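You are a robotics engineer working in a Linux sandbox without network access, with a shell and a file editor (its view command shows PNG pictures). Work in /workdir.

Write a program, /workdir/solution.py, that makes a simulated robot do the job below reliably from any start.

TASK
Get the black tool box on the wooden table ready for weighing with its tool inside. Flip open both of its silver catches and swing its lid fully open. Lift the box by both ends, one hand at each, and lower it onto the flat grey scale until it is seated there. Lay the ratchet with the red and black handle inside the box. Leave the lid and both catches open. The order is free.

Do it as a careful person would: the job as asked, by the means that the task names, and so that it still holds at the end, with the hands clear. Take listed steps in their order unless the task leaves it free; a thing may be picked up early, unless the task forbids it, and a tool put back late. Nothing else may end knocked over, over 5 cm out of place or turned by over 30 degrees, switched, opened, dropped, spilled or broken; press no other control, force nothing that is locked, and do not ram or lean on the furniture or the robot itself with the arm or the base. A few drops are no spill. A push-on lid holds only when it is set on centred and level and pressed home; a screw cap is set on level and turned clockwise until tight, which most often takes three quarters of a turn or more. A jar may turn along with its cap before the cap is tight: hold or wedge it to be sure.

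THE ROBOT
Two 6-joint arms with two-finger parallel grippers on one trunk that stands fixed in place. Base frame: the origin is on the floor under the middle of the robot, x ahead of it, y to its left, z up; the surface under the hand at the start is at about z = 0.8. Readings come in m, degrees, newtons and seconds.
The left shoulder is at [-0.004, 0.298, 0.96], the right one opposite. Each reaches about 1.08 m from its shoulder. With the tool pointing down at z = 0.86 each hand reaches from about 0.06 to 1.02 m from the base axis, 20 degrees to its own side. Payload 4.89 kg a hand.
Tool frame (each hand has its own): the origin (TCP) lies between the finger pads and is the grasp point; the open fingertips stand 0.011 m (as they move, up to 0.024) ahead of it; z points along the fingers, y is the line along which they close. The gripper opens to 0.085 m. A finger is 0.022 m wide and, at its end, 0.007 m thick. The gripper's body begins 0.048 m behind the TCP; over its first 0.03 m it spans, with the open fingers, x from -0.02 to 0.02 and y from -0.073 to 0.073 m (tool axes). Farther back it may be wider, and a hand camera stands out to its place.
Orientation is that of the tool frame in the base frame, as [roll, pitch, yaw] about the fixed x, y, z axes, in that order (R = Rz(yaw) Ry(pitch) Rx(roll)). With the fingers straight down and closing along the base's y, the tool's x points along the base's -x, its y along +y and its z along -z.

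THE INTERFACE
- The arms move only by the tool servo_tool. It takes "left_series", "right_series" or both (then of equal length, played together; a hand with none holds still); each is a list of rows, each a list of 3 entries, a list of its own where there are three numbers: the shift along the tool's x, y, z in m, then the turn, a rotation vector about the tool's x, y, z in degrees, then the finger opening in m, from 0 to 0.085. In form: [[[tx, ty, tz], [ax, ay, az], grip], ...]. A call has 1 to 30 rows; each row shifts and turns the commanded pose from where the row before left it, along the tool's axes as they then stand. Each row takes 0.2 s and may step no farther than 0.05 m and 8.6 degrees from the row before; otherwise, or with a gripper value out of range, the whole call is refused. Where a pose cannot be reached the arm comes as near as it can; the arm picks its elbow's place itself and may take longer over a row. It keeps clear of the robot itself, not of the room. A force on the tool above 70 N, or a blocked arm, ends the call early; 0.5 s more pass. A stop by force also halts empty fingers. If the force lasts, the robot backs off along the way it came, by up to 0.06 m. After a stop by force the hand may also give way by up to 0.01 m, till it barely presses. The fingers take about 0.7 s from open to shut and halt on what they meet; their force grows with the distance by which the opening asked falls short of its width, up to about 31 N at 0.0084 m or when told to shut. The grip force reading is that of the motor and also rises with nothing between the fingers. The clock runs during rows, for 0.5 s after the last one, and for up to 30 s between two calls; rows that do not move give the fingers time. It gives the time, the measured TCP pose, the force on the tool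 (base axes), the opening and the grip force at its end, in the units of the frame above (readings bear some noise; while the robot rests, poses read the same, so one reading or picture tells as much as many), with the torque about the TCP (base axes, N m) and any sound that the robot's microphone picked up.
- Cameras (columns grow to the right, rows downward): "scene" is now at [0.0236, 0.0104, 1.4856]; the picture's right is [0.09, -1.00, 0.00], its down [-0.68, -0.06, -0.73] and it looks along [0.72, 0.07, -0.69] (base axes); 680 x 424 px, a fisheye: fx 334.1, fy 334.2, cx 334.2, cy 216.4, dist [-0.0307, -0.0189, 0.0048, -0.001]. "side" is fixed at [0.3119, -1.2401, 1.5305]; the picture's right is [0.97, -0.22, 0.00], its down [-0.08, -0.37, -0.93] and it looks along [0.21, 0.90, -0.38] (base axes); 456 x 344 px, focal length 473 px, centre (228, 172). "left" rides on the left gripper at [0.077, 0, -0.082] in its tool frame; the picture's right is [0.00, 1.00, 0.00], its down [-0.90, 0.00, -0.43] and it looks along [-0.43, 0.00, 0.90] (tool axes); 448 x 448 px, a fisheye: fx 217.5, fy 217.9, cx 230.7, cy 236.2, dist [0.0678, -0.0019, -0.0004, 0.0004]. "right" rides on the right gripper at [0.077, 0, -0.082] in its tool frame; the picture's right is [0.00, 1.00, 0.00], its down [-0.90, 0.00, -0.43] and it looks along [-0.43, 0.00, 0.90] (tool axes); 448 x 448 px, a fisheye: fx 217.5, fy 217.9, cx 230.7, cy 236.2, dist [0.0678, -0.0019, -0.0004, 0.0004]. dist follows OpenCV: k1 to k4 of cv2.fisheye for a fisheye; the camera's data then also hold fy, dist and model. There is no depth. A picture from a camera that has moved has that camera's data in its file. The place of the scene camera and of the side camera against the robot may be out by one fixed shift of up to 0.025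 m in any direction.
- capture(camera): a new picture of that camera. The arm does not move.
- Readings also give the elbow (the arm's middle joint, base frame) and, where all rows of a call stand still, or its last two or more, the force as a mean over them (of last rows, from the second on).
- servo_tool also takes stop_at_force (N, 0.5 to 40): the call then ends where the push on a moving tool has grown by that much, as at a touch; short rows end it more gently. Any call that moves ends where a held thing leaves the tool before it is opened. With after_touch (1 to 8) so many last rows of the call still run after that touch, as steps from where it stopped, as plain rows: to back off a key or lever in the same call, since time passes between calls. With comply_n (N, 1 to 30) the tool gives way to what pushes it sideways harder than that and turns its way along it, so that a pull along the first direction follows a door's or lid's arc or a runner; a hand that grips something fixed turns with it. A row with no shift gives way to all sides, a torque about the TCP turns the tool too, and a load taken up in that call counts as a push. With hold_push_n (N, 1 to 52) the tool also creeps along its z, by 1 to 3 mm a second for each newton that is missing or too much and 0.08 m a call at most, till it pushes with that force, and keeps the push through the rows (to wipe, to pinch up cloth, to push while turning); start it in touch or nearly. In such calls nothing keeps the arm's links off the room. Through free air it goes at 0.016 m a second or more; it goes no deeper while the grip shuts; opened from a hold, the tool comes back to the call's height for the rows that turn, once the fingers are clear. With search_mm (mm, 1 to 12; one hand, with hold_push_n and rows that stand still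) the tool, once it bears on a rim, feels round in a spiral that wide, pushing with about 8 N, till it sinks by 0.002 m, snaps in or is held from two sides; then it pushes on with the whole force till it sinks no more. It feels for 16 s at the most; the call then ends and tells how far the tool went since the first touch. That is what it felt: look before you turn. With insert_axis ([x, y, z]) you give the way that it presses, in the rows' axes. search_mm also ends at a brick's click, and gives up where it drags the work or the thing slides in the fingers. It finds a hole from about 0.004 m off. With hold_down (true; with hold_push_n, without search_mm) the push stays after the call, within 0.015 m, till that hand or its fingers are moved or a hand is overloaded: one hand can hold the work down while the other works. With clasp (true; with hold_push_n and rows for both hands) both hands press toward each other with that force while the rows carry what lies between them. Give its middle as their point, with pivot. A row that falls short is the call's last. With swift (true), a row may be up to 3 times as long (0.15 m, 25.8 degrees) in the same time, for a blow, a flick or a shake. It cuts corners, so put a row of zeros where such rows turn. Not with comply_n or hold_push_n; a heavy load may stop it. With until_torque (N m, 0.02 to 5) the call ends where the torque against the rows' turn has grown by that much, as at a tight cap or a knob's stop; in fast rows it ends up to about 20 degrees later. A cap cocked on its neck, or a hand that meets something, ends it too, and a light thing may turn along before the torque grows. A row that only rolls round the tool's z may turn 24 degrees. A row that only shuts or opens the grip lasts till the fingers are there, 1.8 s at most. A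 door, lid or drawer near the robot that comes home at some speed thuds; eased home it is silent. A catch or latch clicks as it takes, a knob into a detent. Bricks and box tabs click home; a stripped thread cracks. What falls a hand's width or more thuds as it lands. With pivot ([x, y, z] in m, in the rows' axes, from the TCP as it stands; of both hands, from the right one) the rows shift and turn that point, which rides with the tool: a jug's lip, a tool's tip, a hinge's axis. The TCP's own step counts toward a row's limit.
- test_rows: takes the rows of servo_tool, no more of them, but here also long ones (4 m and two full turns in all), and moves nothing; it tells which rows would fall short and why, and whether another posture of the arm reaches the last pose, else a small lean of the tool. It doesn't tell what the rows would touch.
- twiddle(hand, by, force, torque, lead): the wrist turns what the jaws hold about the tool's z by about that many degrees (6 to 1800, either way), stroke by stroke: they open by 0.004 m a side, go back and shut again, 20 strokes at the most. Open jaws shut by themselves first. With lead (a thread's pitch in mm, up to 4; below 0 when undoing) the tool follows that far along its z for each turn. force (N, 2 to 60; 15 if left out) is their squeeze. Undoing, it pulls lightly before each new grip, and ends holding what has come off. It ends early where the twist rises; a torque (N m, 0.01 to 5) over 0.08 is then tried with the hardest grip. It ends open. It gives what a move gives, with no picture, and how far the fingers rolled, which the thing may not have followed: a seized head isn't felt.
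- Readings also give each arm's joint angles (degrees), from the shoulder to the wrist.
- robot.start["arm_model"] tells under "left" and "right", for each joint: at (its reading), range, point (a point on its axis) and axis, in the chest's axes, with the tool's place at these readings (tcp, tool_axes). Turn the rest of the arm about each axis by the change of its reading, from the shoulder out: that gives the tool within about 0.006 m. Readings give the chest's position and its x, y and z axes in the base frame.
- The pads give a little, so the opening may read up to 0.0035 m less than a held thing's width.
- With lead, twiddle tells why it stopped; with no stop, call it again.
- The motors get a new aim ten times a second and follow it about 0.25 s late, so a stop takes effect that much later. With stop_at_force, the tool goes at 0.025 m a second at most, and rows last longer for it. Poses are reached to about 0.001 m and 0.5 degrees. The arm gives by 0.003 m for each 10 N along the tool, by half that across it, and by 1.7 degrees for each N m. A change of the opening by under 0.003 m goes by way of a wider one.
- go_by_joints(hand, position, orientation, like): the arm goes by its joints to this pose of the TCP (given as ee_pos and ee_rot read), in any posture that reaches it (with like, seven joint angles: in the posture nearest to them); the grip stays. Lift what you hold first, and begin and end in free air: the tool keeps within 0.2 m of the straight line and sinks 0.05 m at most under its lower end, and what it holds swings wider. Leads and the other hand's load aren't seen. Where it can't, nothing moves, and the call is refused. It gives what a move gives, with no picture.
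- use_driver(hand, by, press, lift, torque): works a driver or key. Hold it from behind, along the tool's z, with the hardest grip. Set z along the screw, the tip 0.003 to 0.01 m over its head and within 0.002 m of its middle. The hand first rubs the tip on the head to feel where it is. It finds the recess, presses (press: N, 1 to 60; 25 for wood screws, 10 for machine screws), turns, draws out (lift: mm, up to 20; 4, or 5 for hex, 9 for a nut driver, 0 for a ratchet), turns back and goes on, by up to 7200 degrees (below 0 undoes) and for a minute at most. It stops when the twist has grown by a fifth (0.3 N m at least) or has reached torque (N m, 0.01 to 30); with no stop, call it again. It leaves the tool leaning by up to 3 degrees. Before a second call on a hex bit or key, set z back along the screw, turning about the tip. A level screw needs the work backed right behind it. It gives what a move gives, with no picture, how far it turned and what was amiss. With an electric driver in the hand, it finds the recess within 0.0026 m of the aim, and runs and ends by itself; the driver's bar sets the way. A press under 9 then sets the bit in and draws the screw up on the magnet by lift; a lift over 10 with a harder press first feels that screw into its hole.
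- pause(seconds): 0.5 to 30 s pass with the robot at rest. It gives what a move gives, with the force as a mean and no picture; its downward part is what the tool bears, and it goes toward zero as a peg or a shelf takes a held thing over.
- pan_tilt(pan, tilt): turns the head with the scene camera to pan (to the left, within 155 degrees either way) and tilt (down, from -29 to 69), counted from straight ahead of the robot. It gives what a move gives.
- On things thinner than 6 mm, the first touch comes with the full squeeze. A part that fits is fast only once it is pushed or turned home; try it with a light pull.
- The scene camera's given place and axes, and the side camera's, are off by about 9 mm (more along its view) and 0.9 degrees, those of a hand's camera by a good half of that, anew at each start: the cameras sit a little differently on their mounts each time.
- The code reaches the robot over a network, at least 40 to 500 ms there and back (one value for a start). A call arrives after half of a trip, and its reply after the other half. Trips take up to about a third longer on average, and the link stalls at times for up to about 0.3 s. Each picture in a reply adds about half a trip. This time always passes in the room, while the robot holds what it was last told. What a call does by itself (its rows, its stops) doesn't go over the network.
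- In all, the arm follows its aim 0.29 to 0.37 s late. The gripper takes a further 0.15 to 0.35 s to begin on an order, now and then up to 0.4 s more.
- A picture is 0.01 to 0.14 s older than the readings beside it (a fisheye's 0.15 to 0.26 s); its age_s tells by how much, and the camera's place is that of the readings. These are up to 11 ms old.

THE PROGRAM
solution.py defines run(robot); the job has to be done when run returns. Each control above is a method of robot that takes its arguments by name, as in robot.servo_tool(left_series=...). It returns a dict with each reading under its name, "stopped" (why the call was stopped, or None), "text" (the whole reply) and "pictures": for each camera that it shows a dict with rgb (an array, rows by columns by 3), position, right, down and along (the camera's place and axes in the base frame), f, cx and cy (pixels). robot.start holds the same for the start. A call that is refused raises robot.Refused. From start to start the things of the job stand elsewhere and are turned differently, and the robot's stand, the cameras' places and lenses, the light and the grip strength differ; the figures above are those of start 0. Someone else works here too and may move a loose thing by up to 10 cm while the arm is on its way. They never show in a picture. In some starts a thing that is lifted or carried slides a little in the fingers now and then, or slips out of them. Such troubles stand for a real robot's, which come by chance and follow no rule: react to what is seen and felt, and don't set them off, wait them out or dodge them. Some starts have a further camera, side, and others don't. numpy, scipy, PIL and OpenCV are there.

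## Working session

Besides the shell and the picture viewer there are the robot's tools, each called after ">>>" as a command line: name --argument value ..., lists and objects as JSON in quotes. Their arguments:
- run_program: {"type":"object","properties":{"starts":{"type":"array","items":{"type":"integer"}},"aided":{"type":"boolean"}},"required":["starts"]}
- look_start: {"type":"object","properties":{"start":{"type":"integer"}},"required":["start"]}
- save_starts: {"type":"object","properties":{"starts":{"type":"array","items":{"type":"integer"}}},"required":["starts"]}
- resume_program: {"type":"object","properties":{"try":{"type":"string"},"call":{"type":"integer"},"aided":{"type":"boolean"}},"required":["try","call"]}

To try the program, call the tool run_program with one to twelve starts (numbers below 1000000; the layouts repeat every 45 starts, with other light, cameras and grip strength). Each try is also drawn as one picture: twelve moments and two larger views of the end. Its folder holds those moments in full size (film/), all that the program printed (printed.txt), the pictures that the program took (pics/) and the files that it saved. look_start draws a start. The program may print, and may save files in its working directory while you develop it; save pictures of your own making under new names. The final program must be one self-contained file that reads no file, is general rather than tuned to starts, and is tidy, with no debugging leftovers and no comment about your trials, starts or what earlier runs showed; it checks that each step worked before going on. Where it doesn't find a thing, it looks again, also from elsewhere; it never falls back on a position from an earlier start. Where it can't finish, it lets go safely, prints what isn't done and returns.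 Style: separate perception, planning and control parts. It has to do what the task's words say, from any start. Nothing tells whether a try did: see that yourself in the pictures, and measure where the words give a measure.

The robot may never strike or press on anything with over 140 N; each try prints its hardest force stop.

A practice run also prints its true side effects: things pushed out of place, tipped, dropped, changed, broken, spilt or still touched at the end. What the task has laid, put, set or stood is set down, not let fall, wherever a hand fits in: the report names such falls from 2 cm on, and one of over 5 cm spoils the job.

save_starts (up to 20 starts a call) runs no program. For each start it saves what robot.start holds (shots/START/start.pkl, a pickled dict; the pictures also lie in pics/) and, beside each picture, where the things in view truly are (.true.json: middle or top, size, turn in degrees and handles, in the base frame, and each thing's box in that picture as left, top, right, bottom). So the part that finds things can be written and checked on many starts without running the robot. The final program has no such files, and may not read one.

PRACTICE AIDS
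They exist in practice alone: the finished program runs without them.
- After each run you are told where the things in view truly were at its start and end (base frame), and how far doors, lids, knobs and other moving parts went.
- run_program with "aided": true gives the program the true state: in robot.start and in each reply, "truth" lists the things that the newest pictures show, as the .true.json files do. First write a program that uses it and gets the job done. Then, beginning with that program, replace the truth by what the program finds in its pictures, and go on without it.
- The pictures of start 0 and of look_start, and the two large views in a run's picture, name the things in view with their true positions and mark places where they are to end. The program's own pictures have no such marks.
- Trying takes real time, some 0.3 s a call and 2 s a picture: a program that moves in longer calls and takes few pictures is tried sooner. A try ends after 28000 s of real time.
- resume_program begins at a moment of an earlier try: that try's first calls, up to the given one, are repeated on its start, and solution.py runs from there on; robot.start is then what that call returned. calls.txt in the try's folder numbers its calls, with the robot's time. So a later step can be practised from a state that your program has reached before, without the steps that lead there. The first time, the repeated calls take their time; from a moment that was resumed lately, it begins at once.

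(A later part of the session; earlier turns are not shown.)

View /workdir/runs/032_start109/film.png

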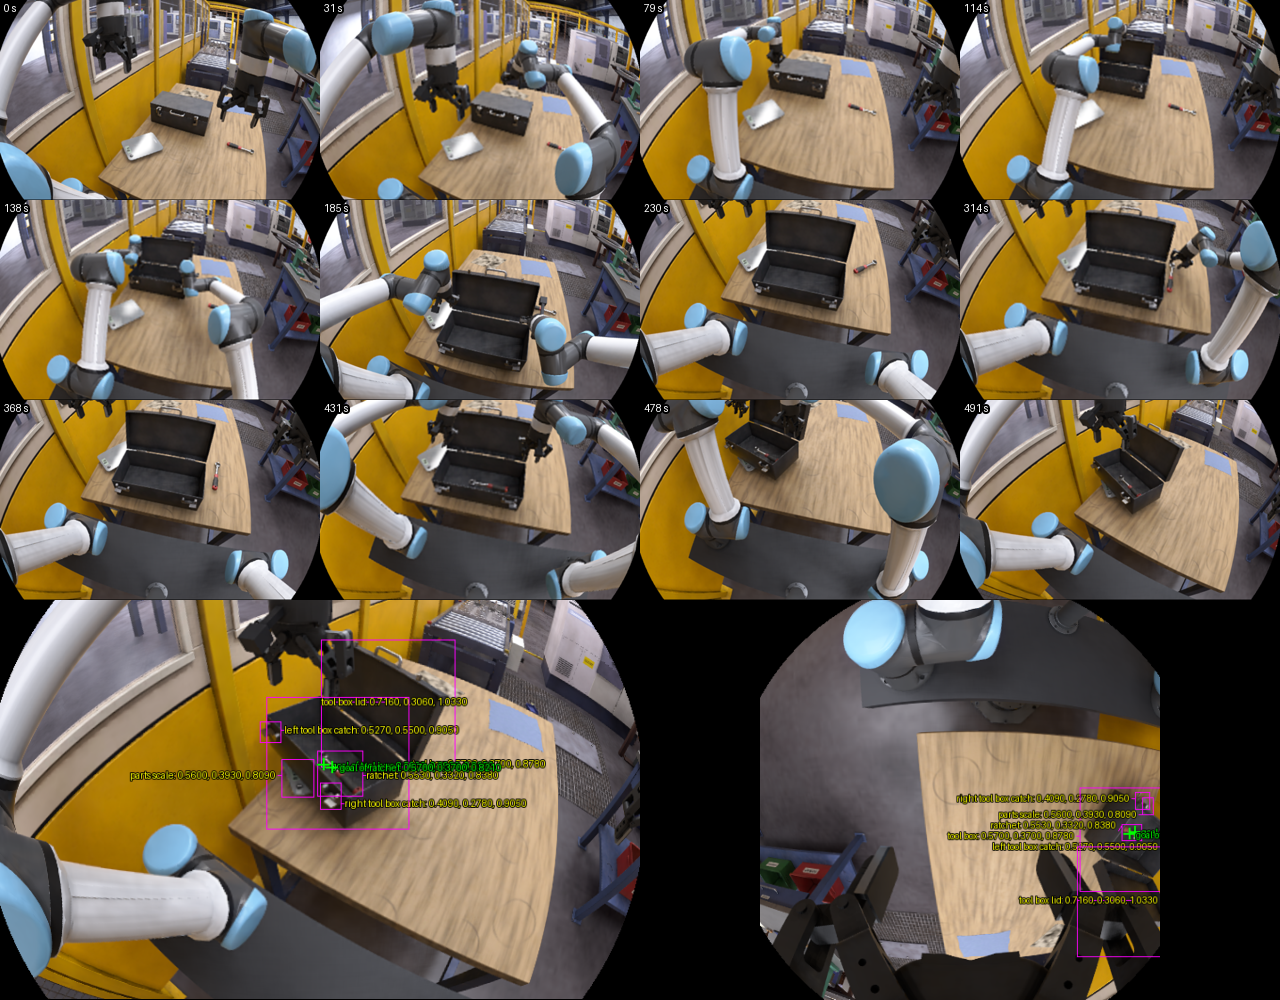

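```bash
cd /workdir && cat build.sh && wc -l src/* && cat src/p4_job.py
```

```text
#!/bin/bash
cd /workdir; cat src/p*.py > solution.py; for f in "$@"; do cat $f >> solution.py; done; python3 -c "import ast;ast.parse(open('solution.py').read())" && wc -l solution.py
   415 src/p0_common.py
   584 src/p1_perception.py
   703 src/p2_planning.py
   257 src/p3_control.py
   323 src/p4_job.py
  2282 total


# =============================================================================
# The job
# =============================================================================

class Job:
    """Looks, plans and works step by step, and starts afresh after each setback."""

    SETBACKS = 12

    def __init__(self, robot):
        arms = {hand: Arm(hand, robot.start) for hand in HANDS}
        self.world = World()
        self.hands = Hands(robot, arms)
        self.skills = Skills(self.hands)
        self.eyes = Eyes(robot, self.world)
        self.planner = Planner(arms)
        self.first_pictures = robot.start["pictures"]
        self.knows_front = False
        self.has_laid = False
        self.returns = 0            # carries that were turned back because of the scale

    # ---- moving through free air

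    def travel(self, hand, goal, opening, load=None):
        hands, world = self.hands, self.world
        room = Room(self.planner.surroundings(world, () if load is None else ["ratchet"]),
                    other_arm=hands.spheres(self.planner.other(hand)), load=load, table=world.table,
                    floor=TABLE_Z + (0.18 if load is None else 0.02))
        path = self.planner.travel(hand, hands.aims[hand], goal, max(opening, hands.openings[hand]), room)
        if path is None:
            raise Setback(f"the {hand} arm has no free way")
        if load is not None:
            return hands.go({hand: path[1:]}, step=0.025, turn=5.0, rest=4)
        hands.openings[hand] = opening
        hands.go({hand: path[1:]}, rest=4)
        hands.tare(hand)

    def park(self, *hands):
        away = [hand for hand in hands if apart(self.hands.tool(hand), self.planner.parks[hand])[0] > 0.02]
        self.bring({hand: self.planner.parks[hand] for hand in away}, FULL_OPENING)

    def bring(self, goals, opening):
        """Takes the hands to their goals one after the other, in whichever order is free."""
        waiting = list(goals)
        if len(waiting) == 2:
            try:
                self.travel(waiting[0], goals[waiting[0]], opening)
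                waiting.pop(0)
            except Setback:
                waiting.reverse()
        for hand in waiting:
            self.travel(hand, goals[hand], opening)

    def reach(self, choice, frame, opening):
        """Parks the other hand and brings the chosen one to where its way begins."""
        if choice.hand is None:
            raise Setback("the next step is out of reach")
        self.park(self.planner.other(choice.hand))
        self.travel(choice.hand, frame @ choice.tools[0], opening)

    # ---- looking

    def views(self, *cameras):
        return self.eyes.views(cameras, self.hands.bulk())

    def turn_head(self, target):
        self.hands.turn_head(target)
        self.eyes.head_turned()

    def views_of(self, target, hand, count=1):
        """Views of a place from the hand, each from another side."""
        views, poses = [], []
        self.park(self.planner.other(hand))
        for _ in range(count):
            tool = self.planner.lookout(self.world, hand, target, poses)
            if tool is None:
                break
            self.travel(hand, tool, FULL_OPENING)
            poses.append(tool)
            views += self.views(hand)
        return views

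    def find_table_and_box(self):
        views = self.eyes.views(CAMERAS, self.hands.bulk(), self.first_pictures) if self.first_pictures else []
        self.first_pictures = None
        for heading in (0, -45, 45, None):
            has_table = views and (self.world.table is not None or self.eyes.search_table(views))
            if has_table and self.eyes.search_box(views):
                return
            if heading is not None:
                self.park(*HANDS)
                self.turn_head(apply(flat_pose(0.0, 0.0, heading), 0.8 * X))
                views = self.views(*CAMERAS)
        raise Setback("the tool box is not to be seen")

    def study_box(self):
        """Close views that calibrate the hands' cameras and show which side is the front."""
        views = []
        for hand in HANDS:
            fresh = self.views_of(apply(self.world.box, BOX_TOP * Z), hand, 2)
            if fresh and not self.eyes.follow_box(fresh):
                raise Setback("the tool box is not where it was")
            views += fresh
        self.knows_front = self.eyes.tell_front(views)
        if not self.knows_front:
            raise Setback("the box's front cannot be told from its back")
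        return views

    def survey(self):
        """Finds all things anew."""
        world, eyes = self.world, self.eyes
        if world.box is None:
            self.find_table_and_box()
        close = [] if self.knows_front else self.study_box()
        self.park(*HANDS)
        self.turn_head(world.box[:3, 3] * (0.8, 0.8, 1))
        views = self.views(*CAMERAS)
        if not (eyes.search_box(views) if not close else eyes.follow_box(views)):
            self.find_table_and_box()
        views += close
        spots = [world.box[:3, 3], *apply(world.table, patch((0.3, 0.22), (2, 2)))]
        while not (eyes.search_scale(views) and eyes.search_ratchet(views)):
            if not spots:
                raise Setback("the scale or the ratchet is not to be seen")
            spot = spots.pop(0)
            views += self.views_of(spot, HANDS[int(spot[1] < 0)])
        self.park(*HANDS)
        eyes.chart_bare_wood(views)
        world.on_scale = world.on_scale and self.is_seated()

    def is_seated(self):
        return np.linalg.norm((self.world.box - self.world.scale)[:2, 3]) < 0.036

    def covers_button(self):
        return FOOTPRINT.placed(self.world.box).distance(apply(self.world.scale, TARE)) < 0

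    def glance(self, *cameras):
        """Refines the box's pose; it has to be about where the step was planned for."""
        before, views = self.world.box, self.views(*cameras)
        found = self.eyes.follow_box(views)
        if not found and len(cameras) < len(CAMERAS):
            views += self.views(*(camera for camera in CAMERAS if camera not in cameras))
            found = self.eyes.follow_box(views)
        if not found or self.has_moved(before, self.world.box):
            raise Setback("the tool box has been moved")
        return views

    @staticmethod
    def has_moved(before, after):
        distance, turn = apart(before, after)
        return distance > 0.015 or turn > 6

    # ---- the steps

    def open_box(self):
        world = self.world
        for side in sorted({1, -1} - world.open_catches):
            choice = self.planner.catch(world, side)
            self.reach(choice, world.box, 0.0)
            self.glance(choice.hand)
            self.skills.flip_catch(choice.hand, world.box @ choice.tools)
            world.open_catches |= {side}
        choice = self.planner.lid(world)
        self.reach(choice, world.box, BAR_OPENING)
        self.glance(choice.hand)
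        self.eyes.box_touched()
        self.skills.open_lid(choice.hand, world.box @ choice.tools)
        world.lid = LID_OPEN
        self.glance(choice.hand, "scene")

    def aim_at_ratchet(self, hand):
        before, views = self.world.ratchet, self.views(hand)
        if not self.eyes.search_ratchet(views, before):
            self.planner.mishaps.append((hand, self.hands.tool(hand)))
            raise Setback("the ratchet is not where it was")
        return not self.has_moved(before, self.world.ratchet)

    def drag_ratchet(self, choice):
        self.reach(choice, self.world.ratchet, LOOKING_OPENING)
        if not self.aim_at_ratchet(choice.hand):
            raise Setback("the ratchet has been moved")
        self.skills.drag(choice.hand, self.world.ratchet @ choice.tools)

    def put_ratchet_in(self):
        world, hands = self.world, self.hands
        for _ in range(3):
            choice = self.planner.ratchet(world)
            self.reach(choice, world.ratchet, LOOKING_OPENING)
            hand, hold = choice.hand, choice.tools[1]
            if self.aim_at_ratchet(hand):
                hands.go({hand: [shifted(world.ratchet @ hold, 0.05 * Z)]}, step=0.02, rest=3, touch=7)
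                if self.aim_at_ratchet(hand):
                    break
                hands.go({hand: [shifted(hands.aims[hand], 0.1 * Z)]})
        else:
            raise Setback("the ratchet does not stay in its place")
        self.skills.pick(hand, world.ratchet @ hold)
        laying = self.planner.lay(world, hand, hold)
        self.travel(hand, world.box @ laying.tools[0], 0.0, ratchet_spheres(hold))
        if not self.skills.holds_ratchet(hand):
            raise Setback("the ratchet has left the fingers")
        self.glance(hand, "scene")
        self.skills.lay(hand, world.box @ laying.tools)
        world.ratchet, world.ratchet_inside, self.has_laid = world.box @ laying.goal, True, True
        if not (self.eyes.search_ratchet(self.views(hand), world.ratchet) and world.ratchet_inside):
            raise Setback("the ratchet is not to be seen in the box")

    def scale_has_moved(self, views, box):
        before = self.world.scale
        return not self.eyes.search_scale(views, box) or self.has_moved(before, self.world.scale)

    def carry(self, step):
        world, pinch = self.world, bool(self.world.lid)

        def goal():
            return world.scale @ step.goal if step.onto_scale else step.goal

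        plan = self.planner.carry(world, goal())
        if plan.holds is None:
            raise Setback("the carry is out of reach")
        self.bring({hand: world.box @ plan.holds[hand][0] for hand in HANDS}, WALL_OPENING if pinch else FULL_OPENING)
        if self.scale_has_moved(self.glance(*CAMERAS), world.box):
            raise Setback("the scale has been moved")
        self.eyes.box_touched()
        porter = Porter(self.hands, world.box, plan.holds, pinch)
        porter.take()
        way = route(world.box, goal(), plan.slides)
        trouble = self.slide(porter, way) if plan.slides else self.bear(porter, way, step.onto_scale)
        heights = porter.lower() - TABLE_Z
        over_scale = not stays_off(porter.box, SCALE, world.scale, 0.0)
        self.eyes.box_carried(raised(porter.box, TABLE_Z + over_scale * SCALE_TOP))
        porter.leave()
        world.on_scale = step.onto_scale and not trouble and heights.min() > 0.3 * SCALE_TOP
        if trouble or world.on_scale != step.onto_scale:
            raise Setback(trouble or "the box has not come to rest on the scale")
        self.glance(*CAMERAS)

    @staticmethod
    def slide(porter, way):
        """Slides the held box along its way; gives what went wrong, if anything."""
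        for station in way[1:]:
            if not (porter.shift(station, 0.008) and porter.clasps()):
                return "the box does not slide freely"
        return None

    def bear(self, porter, way, watch_scale):
        """Takes the held box along its way to just above the goal; gives what went wrong, if anything."""
        stations = [shifted(way[0], 0.02 * Z), *way[1:-1], shifted(way[-1], 0.012 * Z)]
        for index, station in enumerate(stations):
            level = 1 < index < len(stations) - 1
            borne = porter.shift(station, 0.012 if level else 0.005) and porter.bears()
            if not borne and index < len(stations) - 1:
                return "the box is not borne by both hands"
            if watch_scale and level and self.returns < 2 and self.scale_has_moved(self.views("scene"), station):
                self.returns += 1
                for earlier in stations[index - 1:0:-1]:
                    porter.shift(earlier)
                return "the scale has been moved"
        return None

    # ---- the whole

    def let_go(self):
        """Opens the fingers a little and draws both hands up out of the way."""
        hands = self.hands
        for hand in HANDS:
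            if self.skills.holds_ratchet(hand) and hands.load(hand) < 4:
                hands.move({hand: [raised(hands.aims[hand], TABLE_Z + 0.02)]}, step=0.005, touch=4)
            if 0.002 < hands.width(hand) < BAR_OPENING - 0.002:
                hands.grip(BAR_OPENING + 0.005, hand)
        for hand in HANDS:
            if hands.tool(hand)[2, 3] < TABLE_Z + HOVER:
                self.planner.mishaps.append((hand, hands.tool(hand)))
                hands.move({hand: [raised(hands.aims[hand], TABLE_Z + HOVER + 0.022)]}, step=0.02, rest=2, touch=12)

    def undone(self):
        world = self.world
        parts = {"both catches open": len(world.open_catches) == 2, "the lid open": world.lid > 0,
                 "the ratchet in the box": world.ratchet_inside, "the box on the scale": world.on_scale}
        return [part for part, done in parts.items() if not done]

    def work(self):
        """Does what is left to do, or clears the way for it; tells whether there was a way."""
        dragging = self.planner.drag(self.world)
        if dragging.hand:
            self.drag_ratchet(dragging)
            return True
        if self.world.ratchet_inside and not self.has_laid and self.planner.ratchet(self.world).hand:
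            self.put_ratchet_in()
        steps = plan_steps(self.planner, self.world)
        for step in steps:
            if step.kind == "open":
                self.open_box()
            elif step.kind == "ratchet":
                self.put_ratchet_in()
            else:
                self.carry(step)
        return bool(steps)

    def run(self):
        for _ in range(self.SETBACKS):
            try:
                self.survey()
                if not self.undone():
                    print("The open box stands on the scale with the ratchet in it.")
                    if self.covers_button():
                        print("It lies over the scale's button.")
                    return
                if not self.work():
                    print("No safe way to go on was found within the arms' reach.")
                    break
            except Setback as setback:
                print(f"Setback: {setback}.")
                if isinstance(setback, Stuck):
                    self.world.open_catches = frozenset()
                self.let_go()
        print("Not done: " + ", ".join(self.undone() or ["the last check"]) + ".")


def run(robot):
    Job(robot).run()
```

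```bash
cd /workdir && cat src/p3_control.py
```

```text
# =============================================================================
# Control
# =============================================================================

class Hands:
    """Moves the arms along given poses and reads what they feel."""

    def __init__(self, robot, arms):
        self.robot, self.arms, self.reading = robot, arms, robot.start
        self.aims = {hand: self.tool(hand) for hand in HANDS}
        self.openings = {hand: min(self.width(hand), FULL_OPENING) for hand in HANDS}
        self.unloaded = {hand: np.zeros(6) for hand in HANDS}

    def tool(self, hand):
        return tool_of(self.reading, hand)

    def width(self, hand):
        return self.reading[hand + "_width"]

    def wrench(self, hand):
        """Force and torque on the tool, counted from the last taring."""
        force = self.reading.get(hand + "_mean force", self.reading[hand + "_contact_force"])
        return np.concatenate([force, self.reading[hand + "_wrist_torque"]]) - self.unloaded[hand]

    def load(self, hand):
        return -self.wrench(hand)[2]

    def spheres(self, hand):
        return self.arms[hand].spheres(self.tool(hand), min(self.width(hand), FULL_OPENING))

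    def bulk(self):
        """Centres and radii of spheres that fill both arms."""
        return [np.concatenate(column) for column in zip(*(self.spheres(hand)[:2] for hand in HANDS))]

    def _row(self, hand, start, end):
        step = inverse(start) @ end
        turn = Rotation.from_matrix(step[:3, :3]).as_rotvec(degrees=True)
        return [step[:3, 3].tolist(), turn.tolist(), float(self.openings[hand])]

    def move(self, paths, step=ROW_LENGTH, turn=ROW_TURN, rest=0, touch=None):
        """Plays the hands' waypoints together; gives why the move stopped short, if it did.

        With touch (N), the move ends where the tool meets that much force.
        """
        paths = {hand: [self.aims[hand], *path] for hand, path in paths.items()}
        poses = {hand: path[:1] for hand, path in paths.items()}
        for legs in zip(*(itertools.pairwise(path) for path in paths.values())):
            count = max(steps_between(*leg, step, turn) for leg in legs)
            for hand, leg in zip(paths, legs):
                poses[hand].extend(between(*leg, np.arange(1, count + 1) / count))
        poses = {hand: own + own[-1:] * rest for hand, own in poses.items()}
        rows = {hand: [self._row(hand, *leg) for leg in itertools.pairwise(own)] for hand, own in poses.items()}
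        options = {} if touch is None else {"stop_at_force": touch}
        total = len(next(iter(rows.values())))
        for chunk in np.array_split(np.arange(total), -(-total // 30)):
            series = {hand + "_series": own[chunk[0]:chunk[-1] + 1] for hand, own in rows.items()}
            self.reading = self.robot.servo_tool(**series, **options)
            if self.reading["stopped"]:
                self.aims.update({hand: self.tool(hand) for hand in paths})
                return self.reading["stopped"]
            self.aims.update({hand: own[chunk[-1] + 1] for hand, own in poses.items()})
        return None

    def go(self, paths, **how):
        """A move that is to run to its end."""
        stopped = self.move(paths, **how)
        if stopped:
            raise Setback(f"a move was stopped: {stopped}")

    def approach(self, paths):
        """A slow move close to things, which is to touch nothing."""
        self.go(paths, step=0.02, rest=3, touch=7)
        self.tare(*paths)

    def grip(self, opening, *hands):
        self.openings.update(dict.fromkeys(hands, opening))
        self.move({hand: [] for hand in hands}, rest=1)

    def tare(self, *hands):
        """For hands at rest in free air: takes their poses and forces as the new zero."""
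        for hand in hands:
            self.unloaded[hand] = self.unloaded[hand] + self.wrench(hand)
            self.aims[hand] = self.tool(hand)

    def turn_head(self, target):
        pan = np.degrees(np.arctan2(target[1], target[0]))
        tilt = np.degrees(np.arctan2(1.49 - target[2], np.hypot(*target[:2])))
        self.reading = self.robot.pan_tilt(pan=float(pan), tilt=float(np.clip(tilt, 20, 62)))


class Skills:
    """The contact moves of one hand. Each starts and ends hovering, and raises Setback if it fails."""

    def __init__(self, hands):
        self.hands = hands

    def flip_catch(self, hand, tools):
        hands = self.hands
        hover, start, *arc, pressed, above = tools
        hands.approach({hand: [hover, start]})
        hands.go({hand: [start, *arc]}, step=0.005, touch=7)
        met = hands.move({hand: [pressed, shifted(pressed, -0.014 * Z)]}, step=0.002, touch=3.5)
        short = hands.tool(hand)[2, 3] - pressed[2, 3]
        hands.go({hand: [shifted(hands.aims[hand], above[:3, 3] - pressed[:3, 3])]}, step=0.025)
        if not met or abs(short) > 0.011:
            raise Setback("the catch's stop was not felt")

    def open_lid(self, hand, tools):
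        hands = self.hands
        hover, before, hold, *arc, after, above = tools
        hands.approach({hand: [hover, before, hold]})
        hands.go({hand: [hold]})
        hands.grip(0.0, hand)
        if not 0.005 < hands.width(hand) < 0.016:
            raise Setback("the lid's bar is not between the fingers")
        hands.go({hand: between(hold, arc[0], [0.4])}, step=0.004, rest=4)
        if hands.load(hand) > 8.5:
            hands.go({hand: [hold]}, step=0.004)
            raise Stuck("the lid does not lift")
        hands.go({hand: arc}, step=0.015, turn=4.0, rest=2)
        held = hands.width(hand) > 0.005
        hands.grip(BAR_OPENING, hand)
        hands.go({hand: [after, above]}, step=0.01, rest=2)
        if not held:
            raise Setback("the lid's bar left the fingers")

    def pick(self, hand, hold):
        """Takes the ratchet as deep between the fingers as the ground under it allows."""
        hands = self.hands
        hands.grip(RATCHET_OPENING, hand)
        hands.approach({hand: [hold]})
        hands.move({hand: [shifted(hold, -0.003 * Z)]}, step=0.001, touch=3)
        hands.grip(0.0, hand)
        hands.go({hand: [shifted(hold, 0.015 * Z)]}, step=0.005, rest=4)
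        if not self.holds_ratchet(hand):
            raise Setback("the ratchet was not taken up")
        hands.go({hand: [shifted(hold, 0.05 * Z)]}, step=0.012)

    def holds_ratchet(self, hand):
        return 0.004 < self.hands.width(hand) < 0.03 and self.hands.load(hand) > 1.0

    def lay(self, hand, tools):
        hands = self.hands
        hover, down, above = tools
        self.set_down(hand, hover, down)
        hands.grip(RATCHET_OPENING, hand)
        hands.go({hand: [shifted(hands.aims[hand], 0.04 * Z), above]}, step=0.02, rest=3)

    def set_down(self, hand, hover, down):
        """Lowers the held ratchet till it lies flat at about the tool pose down.

        One that hangs aslant touches early, and turns flat in the fingers under a firmer push.
        """
        hands, below = self.hands, shifted(down, -0.01 * Z)
        for way, touch in (([hover, below], 4), ([below], 14)):
            hands.move({hand: way}, step=0.005, touch=touch)
            if hands.width(hand) < 0.004:
                raise Setback("the ratchet has left the fingers")
            if hands.tool(hand)[2, 3] < down[2, 3] + 0.012:
                return
        raise Setback("the ratchet was not brought down onto the box's floor")

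    def drag(self, hand, tools):
        hands = self.hands
        _, hold, goal, above = tools
        hands.approach({hand: [hold]})
        hands.grip(0.0, hand)
        if not 0.004 < hands.width(hand) < 0.042:
            raise Setback("the ratchet is not between the fingers")
        hands.go({hand: [goal]}, step=0.005, touch=10)
        hands.grip(LOOKING_OPENING, hand)
        hands.go({hand: [above]}, step=0.02, rest=3)


class Porter:
    """Holds the box with both hands: pinching its end walls, or clasping it while it is shut."""

    CLASP_FORCE = 36.0

    def __init__(self, hands, box, holds, pinch):
        self.hands, self.box, self.holds, self.pinch = hands, box, holds, pinch
        self.aims = {hand: tools[-1] for hand, tools in holds.items()}
        self.inward = {hand: -outward_of(aim) for hand, aim in self.aims.items()}

    def _goals(self):
        return {hand: [self.box @ aim] for hand, aim in self.aims.items()}

    def _pushes(self):
        return {hand: -self.hands.wrench(hand)[:3] @ self.box[:3, :3] @ self.inward[hand] for hand in HANDS}

    def _advance(self, distances):
        self.aims = {hand: shifted(aim, distances[hand] * self.inward[hand]) for hand, aim in self.aims.items()}

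    def _correct_clasp(self):
        self._advance({hand: np.clip((self.CLASP_FORCE - push) / 3000, -0.002, 0.005)
                       for hand, push in self._pushes().items()})

    def take(self):
        hands = self.hands
        hands.approach({hand: self.box @ tools[:2] for hand, tools in self.holds.items()})
        if self.pinch:
            hands.go(self._goals())
            hands.grip(0.0, *HANDS)
            if not all(0.002 < hands.width(hand) < 0.022 for hand in HANDS):
                raise Setback("an end wall is not between the fingers")
            return
        self._advance(dict.fromkeys(HANDS, CLASP_GAP + 0.002))
        for _ in range(8):
            hands.go(self._goals(), step=0.004, rest=4)
            if min(self._pushes().values()) > self.CLASP_FORCE - 5:
                return
            self._correct_clasp()
        raise Setback("the box gives no hold to the clasp")

    def shift(self, box, step=0.012):
        """Moves the box to this pose; tells whether the move ran to its end."""
        start, self.box = self.box, box
        way = between(start, box, np.linspace(0, 1, steps_between(start, box, 1.0, 4.0) + 1)[1:])
        stopped = self.hands.move({hand: way @ aim for hand, aim in self.aims.items()}, step=step, turn=4.0, rest=4)
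        if not self.pinch:
            self._correct_clasp()
        return not stopped

    def bears(self):
        loads = [self.hands.load(hand) for hand in HANDS]
        return min(loads) > 0.2 * BOX_WEIGHT and sum(loads) > 0.82 * BOX_WEIGHT

    def clasps(self):
        """Whether both hands press on the box, and nothing but the table's friction against it."""
        resistance = sum(self.hands.wrench(hand)[:2] for hand in HANDS)
        return min(self._pushes().values()) > 0.3 * self.CLASP_FORCE and np.linalg.norm(resistance) < 1.4 * BOX_WEIGHT

    def lower(self):
        """Lowers each hand till its end of the box bears on something; gives the ends' heights."""
        hands = self.hands
        for _ in range(25):
            drops = {hand: np.clip((hands.load(hand) - 0.5) / 3000, 0, 0.004) for hand in HANDS}
            if max(drops.values()) < 0.0005:
                break
            hands.move({hand: [shifted(hands.aims[hand], -drop * Z)] for hand, drop in drops.items()}, rest=3)
        return np.array([hands.tool(hand)[2, 3] - aim[2, 3] for hand, aim in self.aims.items()])

    def leave(self):
        hands = self.hands
        if self.pinch:
            hands.grip(WALL_OPENING, *HANDS)
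        boxes = {hand: hands.aims[hand] @ inverse(self.aims[hand]) for hand in HANDS}
        hands.move({hand: [boxes[hand] @ self.holds[hand][1]] for hand in HANDS}, step=0.005)
        hands.go({hand: [boxes[hand] @ self.holds[hand][0]] for hand in HANDS}, step=0.02, rest=3)


def outward_of(hold):
    """The normal of the face that a hold in the box frame lies at."""
    axis = np.argmax(np.abs(hold[:2, 3]) / BOX_HALF)
    return np.sign(hold[axis, 3]) * np.eye(3)[axis]
```

```bash
cd /workdir && cat src/p0_common.py
```

```text
"""Open a tool box, lay a ratchet in it and set it on a scale with both hands.

The file has five parts: shapes and geometry, perception, planning, control
and the job itself. Poses are 4 x 4 matrices in the base frame, lengths are
metres and angles are degrees unless a name or a comment says otherwise.
"""
import functools
import itertools
from dataclasses import dataclass, replace

import cv2
import numpy as np
from scipy.spatial.transform import Rotation

# =============================================================================
# Shapes and geometry
# =============================================================================

HANDS = ("left", "right")
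X, Y, Z = np.eye(3)

TABLE_Z = 0.8
TABLE_HALF = (0.65, 0.45)       # the fence runs along the table's +y edge
FENCE_GAP = 0.133               # from that edge to the fence's panels
POST_GAP = 0.110                # and to its posts
POSTS = (-0.45, 0.38)           # where these stand along the edge

# Box frame: origin under the middle of its floor, catches toward -x.
BOX_HALF = (0.1, 0.2)
BOX_RIM = 0.12
BOX_TOP = 0.163
BOX_WALL = 0.004
BOX_WEIGHT = 22.0
HINGE = np.array([0.102, 0.0, 0.121])
LID_OPEN = 105.0
LID_BAR = np.array([-0.128, 0.0, 0.141])
OPEN_BALANCE = 0.043            # x of the open box's centre of mass

# Scale frame: origin on the table under its middle.
SCALE_HALF = (0.085, 0.11)
SCALE_TOP = 0.018
TARE = np.array([0.055, -0.086, SCALE_TOP])
TARE_RADIUS = 0.010

# Ratchet frame: origin on the table under its middle, head toward +x.
RATCHET_HALF = (0.1, 0.017)
RATCHET_TOP = 0.032
RATCHET_GRIP = 0.035            # x of the place where it balances
RATCHET_WEIGHT = 2.3

FULL_OPENING = 0.085
ROW_LENGTH = 0.045
ROW_TURN = 8.0


class Setback(Exception):
    """A step did not work out; the job looks again and goes on from there."""


class Stuck(Setback):
    """The lid is still held by a catch."""


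def unit(v):
    v = np.asarray(v, float)
    return v / np.linalg.norm(v, axis=-1, keepdims=True)


def pose(place=(0.0, 0.0, 0.0), turn=np.eye(3)):
    """Poses from places (..., 3) and rotations (..., 3, 3)."""
    place, turn = np.asarray(place, float), np.asarray(turn, float)
    out = np.zeros(np.broadcast_shapes(place.shape[:-1], turn.shape[:-2]) + (4, 4))
    out[..., :3, :3], out[..., :3, 3], out[..., 3, 3] = turn, place, 1.0
    return out


def about(axis, angle):
    """Rotations by one or many angles about an axis."""
    angle = np.radians(np.asarray(angle, float))
    turns = Rotation.from_rotvec(angle.reshape(-1, 1) * unit(axis)).as_matrix()
    return turns.reshape(angle.shape + (3, 3))


def aimed(z_axis, x_hint):
    """Rotations with the given z axis and their x axis nearest to the hint."""
    z_axis, x_hint = np.broadcast_arrays(unit(z_axis), np.asarray(x_hint, float))
    y_axis = unit(np.cross(z_axis, x_hint))
    return np.stack([np.cross(y_axis, z_axis), y_axis, z_axis], -1)


def flat_pose(x, y, yaw, z=TABLE_Z):
    return pose(np.stack(np.broadcast_arrays(x, y, z), -1), about(Z, yaw))


def yaw_of(frame):
    return np.degrees(np.arctan2(frame[..., 1, 0], frame[..., 0, 0]))


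def wrapped(angle):
    return (angle + 180.0) % 360.0 - 180.0


def inverse(frame):
    back = np.swapaxes(frame[..., :3, :3], -1, -2)
    return pose(-(back @ frame[..., :3, 3:])[..., 0], back)


def apply(frame, points):
    """Points (..., n, 3) or one point (3,), taken out of frames (..., 4, 4)."""
    points = np.asarray(points, float)
    if points.ndim == 1:
        return frame[..., :3, :3] @ points + frame[..., :3, 3]
    return points @ np.swapaxes(frame[..., :3, :3], -1, -2) + frame[..., None, :3, 3]


def shifted(frame, by):
    """The frame moved by a vector given in the axes of its parent."""
    return pose(frame[..., :3, 3] + by, frame[..., :3, :3])


def raised(tool, height):
    """The tool moved straight up or down to this height."""
    return shifted(tool, (height - tool[..., 2:3, 3]) * Z)


def backed(tool, by):
    """The tool drawn back along its fingers."""
    return shifted(tool, -by * tool[..., :3, 2])


def apart(a, b):
    """Distance and angle between two poses."""
    turn = Rotation.from_matrix(a[:3, :3].T @ b[:3, :3]).magnitude()
    return np.linalg.norm(a[:3, 3] - b[:3, 3]), np.degrees(turn)


def between(a, b, shares):
    """Poses on the straight way from a to b."""
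    shares = np.asarray(shares, float)[:, None]
    turn = Rotation.from_matrix(a[:3, :3].T @ b[:3, :3]).as_rotvec()
    return pose(a[:3, 3] + shares * (b[:3, 3] - a[:3, 3]),
                a[:3, :3] @ Rotation.from_rotvec(shares * turn).as_matrix())


def steps_between(a, b, length, angle):
    distance, turn = apart(a, b)
    return max(1, int(np.ceil(max(distance / length, turn / angle))))


def filled(waypoints, length=0.025, angle=8.0):
    """The waypoints with poses added so that no step is longer than given."""
    out = [waypoints[0][None]]
    for a, b in zip(waypoints, waypoints[1:]):
        count = steps_between(a, b, length, angle)
        out.append(between(a, b, np.arange(1, count + 1) / count))
    return np.concatenate(out)


def swung(angle):
    """What turns the shut lid to this angle, in the box frame."""
    turn = about(Y, angle)
    return pose(HINGE - turn @ HINGE, turn)


def lattice(xs, ys, z=0.0):
    return np.stack(np.broadcast_arrays(*np.meshgrid(xs, ys), z), -1).reshape(-1, 3)


def patch(half, count):
    """Points that cover a level rectangle."""
    return lattice(np.linspace(-half[0], half[0], count[0]), np.linspace(-half[1], half[1], count[1]))


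def border(half, count):
    """Points along the sides of a level rectangle."""
    points = patch(half, count)
    return points[(np.abs(points[:, :2]) > np.asarray(half) - 1e-9).any(1)]


@dataclass
class Block:
    """A cuboid: the pose of its middle and its half sizes."""
    frame: np.ndarray
    half: np.ndarray

    @classmethod
    def spanning(cls, xs, ys, zs):
        ends = np.array([xs, ys, zs], float)
        return cls(pose(ends.mean(1)), np.abs(ends[:, 1] - ends[:, 0]) / 2)

    def placed(self, frame):
        return Block(frame @ self.frame, self.half)

    def distance(self, points):
        """Signed distance of points from the surface."""
        over = np.abs(apply(inverse(self.frame), points)) - self.half
        x, y, z = over[..., 0], over[..., 1], over[..., 2]
        outside = np.sqrt(np.maximum(x, 0) ** 2 + np.maximum(y, 0) ** 2 + np.maximum(z, 0) ** 2)
        return outside + np.minimum(np.maximum(np.maximum(x, y), z), 0)

    def hides(self, eye, points, inset=0.002):
        """Whether the block lies between the eye and each point."""
        into = inverse(self.frame)
        start = apply(into, eye)
        way = apply(into, points) - start + 1e-9
        half = np.maximum(self.half - inset, 1e-4)
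        low, high = (-half - start) / way, (half - start) / way
        enter, leave = np.minimum(low, high).max(-1), np.maximum(low, high).min(-1)
        return (enter < leave) & (enter < 1) & (leave > 0)

    def surface_points(self, spacing=0.04):
        axes = [np.linspace(-h, h, max(2, int(np.ceil(2 * h / spacing)) + 1)) for h in self.half]
        grid = np.stack(np.meshgrid(*axes), -1).reshape(-1, 3)
        return apply(self.frame, grid[(np.abs(grid) > self.half - 1e-9).any(1)])


def slab(half, zs):
    return Block.spanning((-half[0], half[0]), (-half[1], half[1]), zs)


BODY = slab(BOX_HALF, (0.0, BOX_RIM))
LID = slab(BOX_HALF, (BOX_RIM, BOX_TOP))
SHUT_BOX = slab(BOX_HALF, (0.0, BOX_TOP))
FOOTPRINT = slab(BOX_HALF, (-1.0, 1.0))
LID_HANDLE = Block.spanning((-0.134, -0.1), (-0.05, 0.05), (0.135, 0.147))
LID_KEEPERS = Block.spanning((-0.116, -0.1), (-0.126, 0.126), (0.123, 0.136))
SCALE = slab(SCALE_HALF, (0.0, SCALE_TOP))
RATCHET = slab(RATCHET_HALF, (0.0, RATCHET_TOP))


def catch_block(side, is_open):
    ys, zs = ((0.11, 0.184), (0.07, 0.113)) if is_open else ((0.108, 0.139), (0.08, 0.153))
    return Block.spanning((-0.133, -0.1), side * np.array(ys), zs)


def wall_blocks():
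    """The floor and the four walls of the box's body, by name."""
    (dx, dy), zs = BOX_HALF, (0.0, BOX_RIM)
    return {
        "floor": slab(BOX_HALF, (0.0, BOX_WALL)),
        "front": Block.spanning((-dx, BOX_WALL - dx), (-dy, dy), zs),
        "back": Block.spanning((dx - BOX_WALL, dx), (-dy, dy), zs),
        "end+1": Block.spanning((-dx, dx), (dy - BOX_WALL, dy), zs),
        "end-1": Block.spanning((-dx, dx), (-dy, BOX_WALL - dy), zs),
    }


def stays_off(boxes, block, frame, room):
    """For poses of the box, whether its footprint keeps this far from a thing on the table."""
    points = apply(inverse(boxes) @ frame, patch(block.half, (9, 9)))
    return FOOTPRINT.distance(points).min(-1) > room


@dataclass
class World:
    """What is known of the things: their poses and how far the job has come."""
    table: np.ndarray = None
    box: np.ndarray = None
    scale: np.ndarray = None
    ratchet: np.ndarray = None
    open_catches: frozenset = frozenset()
    lid: float = 0.0
    ratchet_inside: bool = False
    on_scale: bool = False
    bare: object = None         # tells for points whether the table is bare there

    def opened(self):
        return replace(self, lid=LID_OPEN, open_catches=frozenset((1, -1)))

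    def box_blocks(self, without=()):
        """The parts of the box by which things may bump, in the box frame."""
        parts = wall_blocks() | {"keepers": LID_KEEPERS.placed(swung(self.lid))} if self.lid else {"body": BODY}
        parts["lid"] = LID.placed(swung(self.lid))
        parts["handle"] = LID_HANDLE.placed(swung(self.lid))
        for side in (1, -1):
            parts[f"catch{side:+d}"] = catch_block(side, side in self.open_catches)
        return [block for name, block in parts.items() if name not in without]

    def fence_blocks(self):
        if self.table is None:
            return []
        edge, zs = TABLE_HALF[1], (-0.8, 2.0)
        blocks = [Block.spanning((-3, 3), (edge + FENCE_GAP, 2), zs)]
        blocks += [Block.spanning((x - 0.05, x + 0.05), (edge + POST_GAP, 2), zs) for x in POSTS]
        return [block.placed(self.table) for block in blocks]

    def loose_blocks(self, without=()):
        """The scale and the ratchet, in the base frame."""
        things = (("scale", SCALE, self.scale), ("ratchet", RATCHET, self.ratchet))
        return [block.placed(frame) for name, block, frame in things
                if frame is not None and name not in without]


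def fingertip(opening):
    """How far the fingertips stand ahead of the TCP at this opening."""
    return np.sqrt(0.057 ** 2 - (opening / 2 - 0.006) ** 2) - 0.0328


def hand_spheres(opening):
    """Spheres (x, y, z, radius, room wanted) that fill a hand; its camera comes last."""
    half, tip = opening / 2, fingertip(opening)
    finger = [(x, half + 0.0035, tip - back, 0.004, 0.001)
              for x in (-0.007, 0.007) for back in (0.004, 0.019, 0.034)]
    finger += [(0.0, half + 0.012, tip - 0.038, 0.011, 0.002)]
    finger += [(x, half + 0.009, tip - 0.047, 0.008, 0.002) for x in (-0.012, 0.012)]
    finger += [(x, half + 0.023, tip - 0.054, 0.011, 0.003) for x in (-0.009, 0.009)]
    finger += [(0.0, 0.053 + 0.16 * half, -0.064 - 0.5 * half, 0.015, 0.004),
               (0.0, 0.018, -0.075, 0.023, 0.004)]
    spheres = finger + [(x, -y, z, radius, room) for x, y, z, radius, room in finger]
    spheres += [(0.0, 0.0, z, 0.041, 0.006) for z in (-0.115, -0.15, -0.195)]
    spheres += [(-0.038, 0.0, -0.093, 0.016, 0.002)]
    spheres += [(0.05, 0.0, -0.11, 0.02, 0.006), (0.082, 0.0, -0.093, 0.028, 0.006)]
    return np.array(spheres)


class Arm:
    """Closed-form kinematics of one arm (elbow up, wrist unflipped) and its bulk."""

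    LINK_RADII = np.array([0.06] * 3 + [0.052] * 4 + [0.062] * 3 + [0.044] * 6 + [0.045] * 6)
    LINK_ROOM = 0.01

    def __init__(self, hand, reading):
        model = reading["arm_model"][hand]
        points, axes = np.array(model["point"]), np.array(model["axis"])
        normal = unit(axes[1])

        def across(a, b):
            return np.linalg.norm(np.cross(b - a, normal))

        self.hand = hand
        self.side = 1 if hand == "left" else -1
        self.shoulder = points[0] + reading["chest position"]
        self.upper = across(points[1], points[3])
        self.fore = across(points[3], points[4])
        self.offset = abs((points[5] - points[0]) @ normal)
        self.wrist = (points[6] - points[5]) @ axes[5] * self.side
        self.tool = np.linalg.norm(model["tcp"] - points[5] - self.side * self.wrist * axes[5])
        self.limits = np.array(model["range"])[[0, 1, 3, 4, 5, 6]]
        self.limits[4] = (20.0, 160.0)

    def _plane(self, heading):
        zero = np.zeros_like(heading)
        return (np.stack([np.cos(heading), np.sin(heading), zero], -1),
                np.stack([-np.sin(heading), np.cos(heading), zero], -1))

    def joints(self, tool):
        """Joint angles for tool poses, and the slack (m) left to reach and joint ends."""
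        fingers = tool[..., :3, 2]
        centre = tool[..., :3, 3] - self.tool * fingers - self.shoulder
        radius = np.hypot(centre[..., 0], centre[..., 1])
        heading = np.arctan2(centre[..., 1], centre[..., 0])
        heading = heading + self.side * np.arcsin(np.minimum(self.offset / (radius + 1e-9), 1))
        ahead, normal = self._plane(heading)
        bend = np.arccos(np.clip(-self.side * (fingers * normal).sum(-1), -1, 1))
        pitch = np.arctan2(-(fingers * ahead).sum(-1), -fingers[..., 2])
        out = (centre * ahead).sum(-1) - self.wrist * np.cos(pitch)
        up = centre[..., 2] + self.wrist * np.sin(pitch)
        span = np.hypot(out, up)
        elbow = np.arccos(np.clip((span ** 2 - self.upper ** 2 - self.fore ** 2)
                                  / (2 * self.upper * self.fore), -1, 1))
        lean = np.arctan2(out, up) - np.arctan2(self.fore * np.sin(elbow),
                                                self.upper + self.fore * np.cos(elbow))
        axis = np.cos(pitch)[..., None] * ahead - np.sin(pitch)[..., None] * Z
        roll = np.arctan2(-self.side * (axis * tool[..., :3, 1]).sum(-1),
                          -(axis * tool[..., :3, 0]).sum(-1))
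        angles = np.degrees(np.stack(
            [-self.side * heading, lean, elbow, lean + elbow - pitch, bend, roll], -1))
        to_ends = np.minimum(angles - self.limits[:, 0], self.limits[:, 1] - angles).min(-1)
        slack = np.minimum(self.upper + self.fore - 0.008 - span, 0.003 * (to_ends - 5))
        return angles, np.minimum(slack, radius - self.offset - 0.04)

    def _skeleton(self, angles):
        q = np.radians(angles)
        ahead, normal = self._plane(-self.side * q[..., 0])
        q = q[..., None]
        lean, reach = q[..., 1, :], q[..., 1, :] + q[..., 2, :]
        pitch = reach - q[..., 3, :]
        elbow = self.shoulder + self.upper * (np.sin(lean) * ahead + np.cos(lean) * Z)
        wrist = elbow + self.fore * (np.sin(reach) * ahead + np.cos(reach) * Z)
        axis = np.cos(pitch) * ahead - np.sin(pitch) * Z
        inward = -self.side * normal
        fingers = (-np.sin(q[..., 4, :]) * (np.sin(pitch) * ahead + np.cos(pitch) * Z)
                   + np.cos(q[..., 4, :]) * inward)
        return elbow, wrist, inward, axis, fingers

    def tool_pose(self, angles):
        _, wrist, inward, axis, fingers = self._skeleton(angles)
        roll = np.radians(angles[..., 5:6])
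        x_axis = -np.cos(roll) * axis + self.side * np.sin(roll) * np.cross(fingers, axis)
        place = wrist + self.offset * inward + self.wrist * axis + self.tool * fingers
        return pose(place, aimed(fingers, x_axis))

    def spheres(self, tool, opening, angles=None):
        """Centres (..., n, 3), radii and wanted room of spheres that fill the arm."""
        if angles is None:
            angles = self.joints(tool)[0]
        elbow, wrist, inward, axis, fingers = self._skeleton(angles)
        root = self.shoulder + 0 * elbow
        corner = wrist + self.offset * inward
        links = [root - 0.1 * Z, root, root + 0.15 * inward]
        links += [root + 0.138 * inward + s * (elbow - root) for s in (0.2, 0.4, 0.6, 0.8)]
        links += [elbow + s * inward for s in (0.15, 0.08, 0.01)]
        links += [elbow + 0.007 * inward + s * (wrist - elbow) for s in (0.2, 0.38, 0.55, 0.7, 0.85, 1.07)]
        links += [wrist - 0.018 * inward, wrist + 0.055 * inward, corner - 0.015 * axis,
                  corner + 0.05 * axis, corner + self.wrist * axis - 0.02 * fingers,
                  corner + self.wrist * axis + 0.02 * fingers]
        hand = hand_spheres(opening)
        centres = np.concatenate([np.stack(links, -2), apply(tool, hand[:, :3])], -2)
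        room = np.concatenate([np.full(len(links), self.LINK_ROOM), hand[:, 4]])
        return centres, np.concatenate([self.LINK_RADII, hand[:, 3]]), room


def tool_of(reading, hand):
    turn = Rotation.from_euler("xyz", reading[hand + "_ee_rot"], degrees=True)
    return pose(reading[hand + "_ee_pos"], turn.as_matrix())
```

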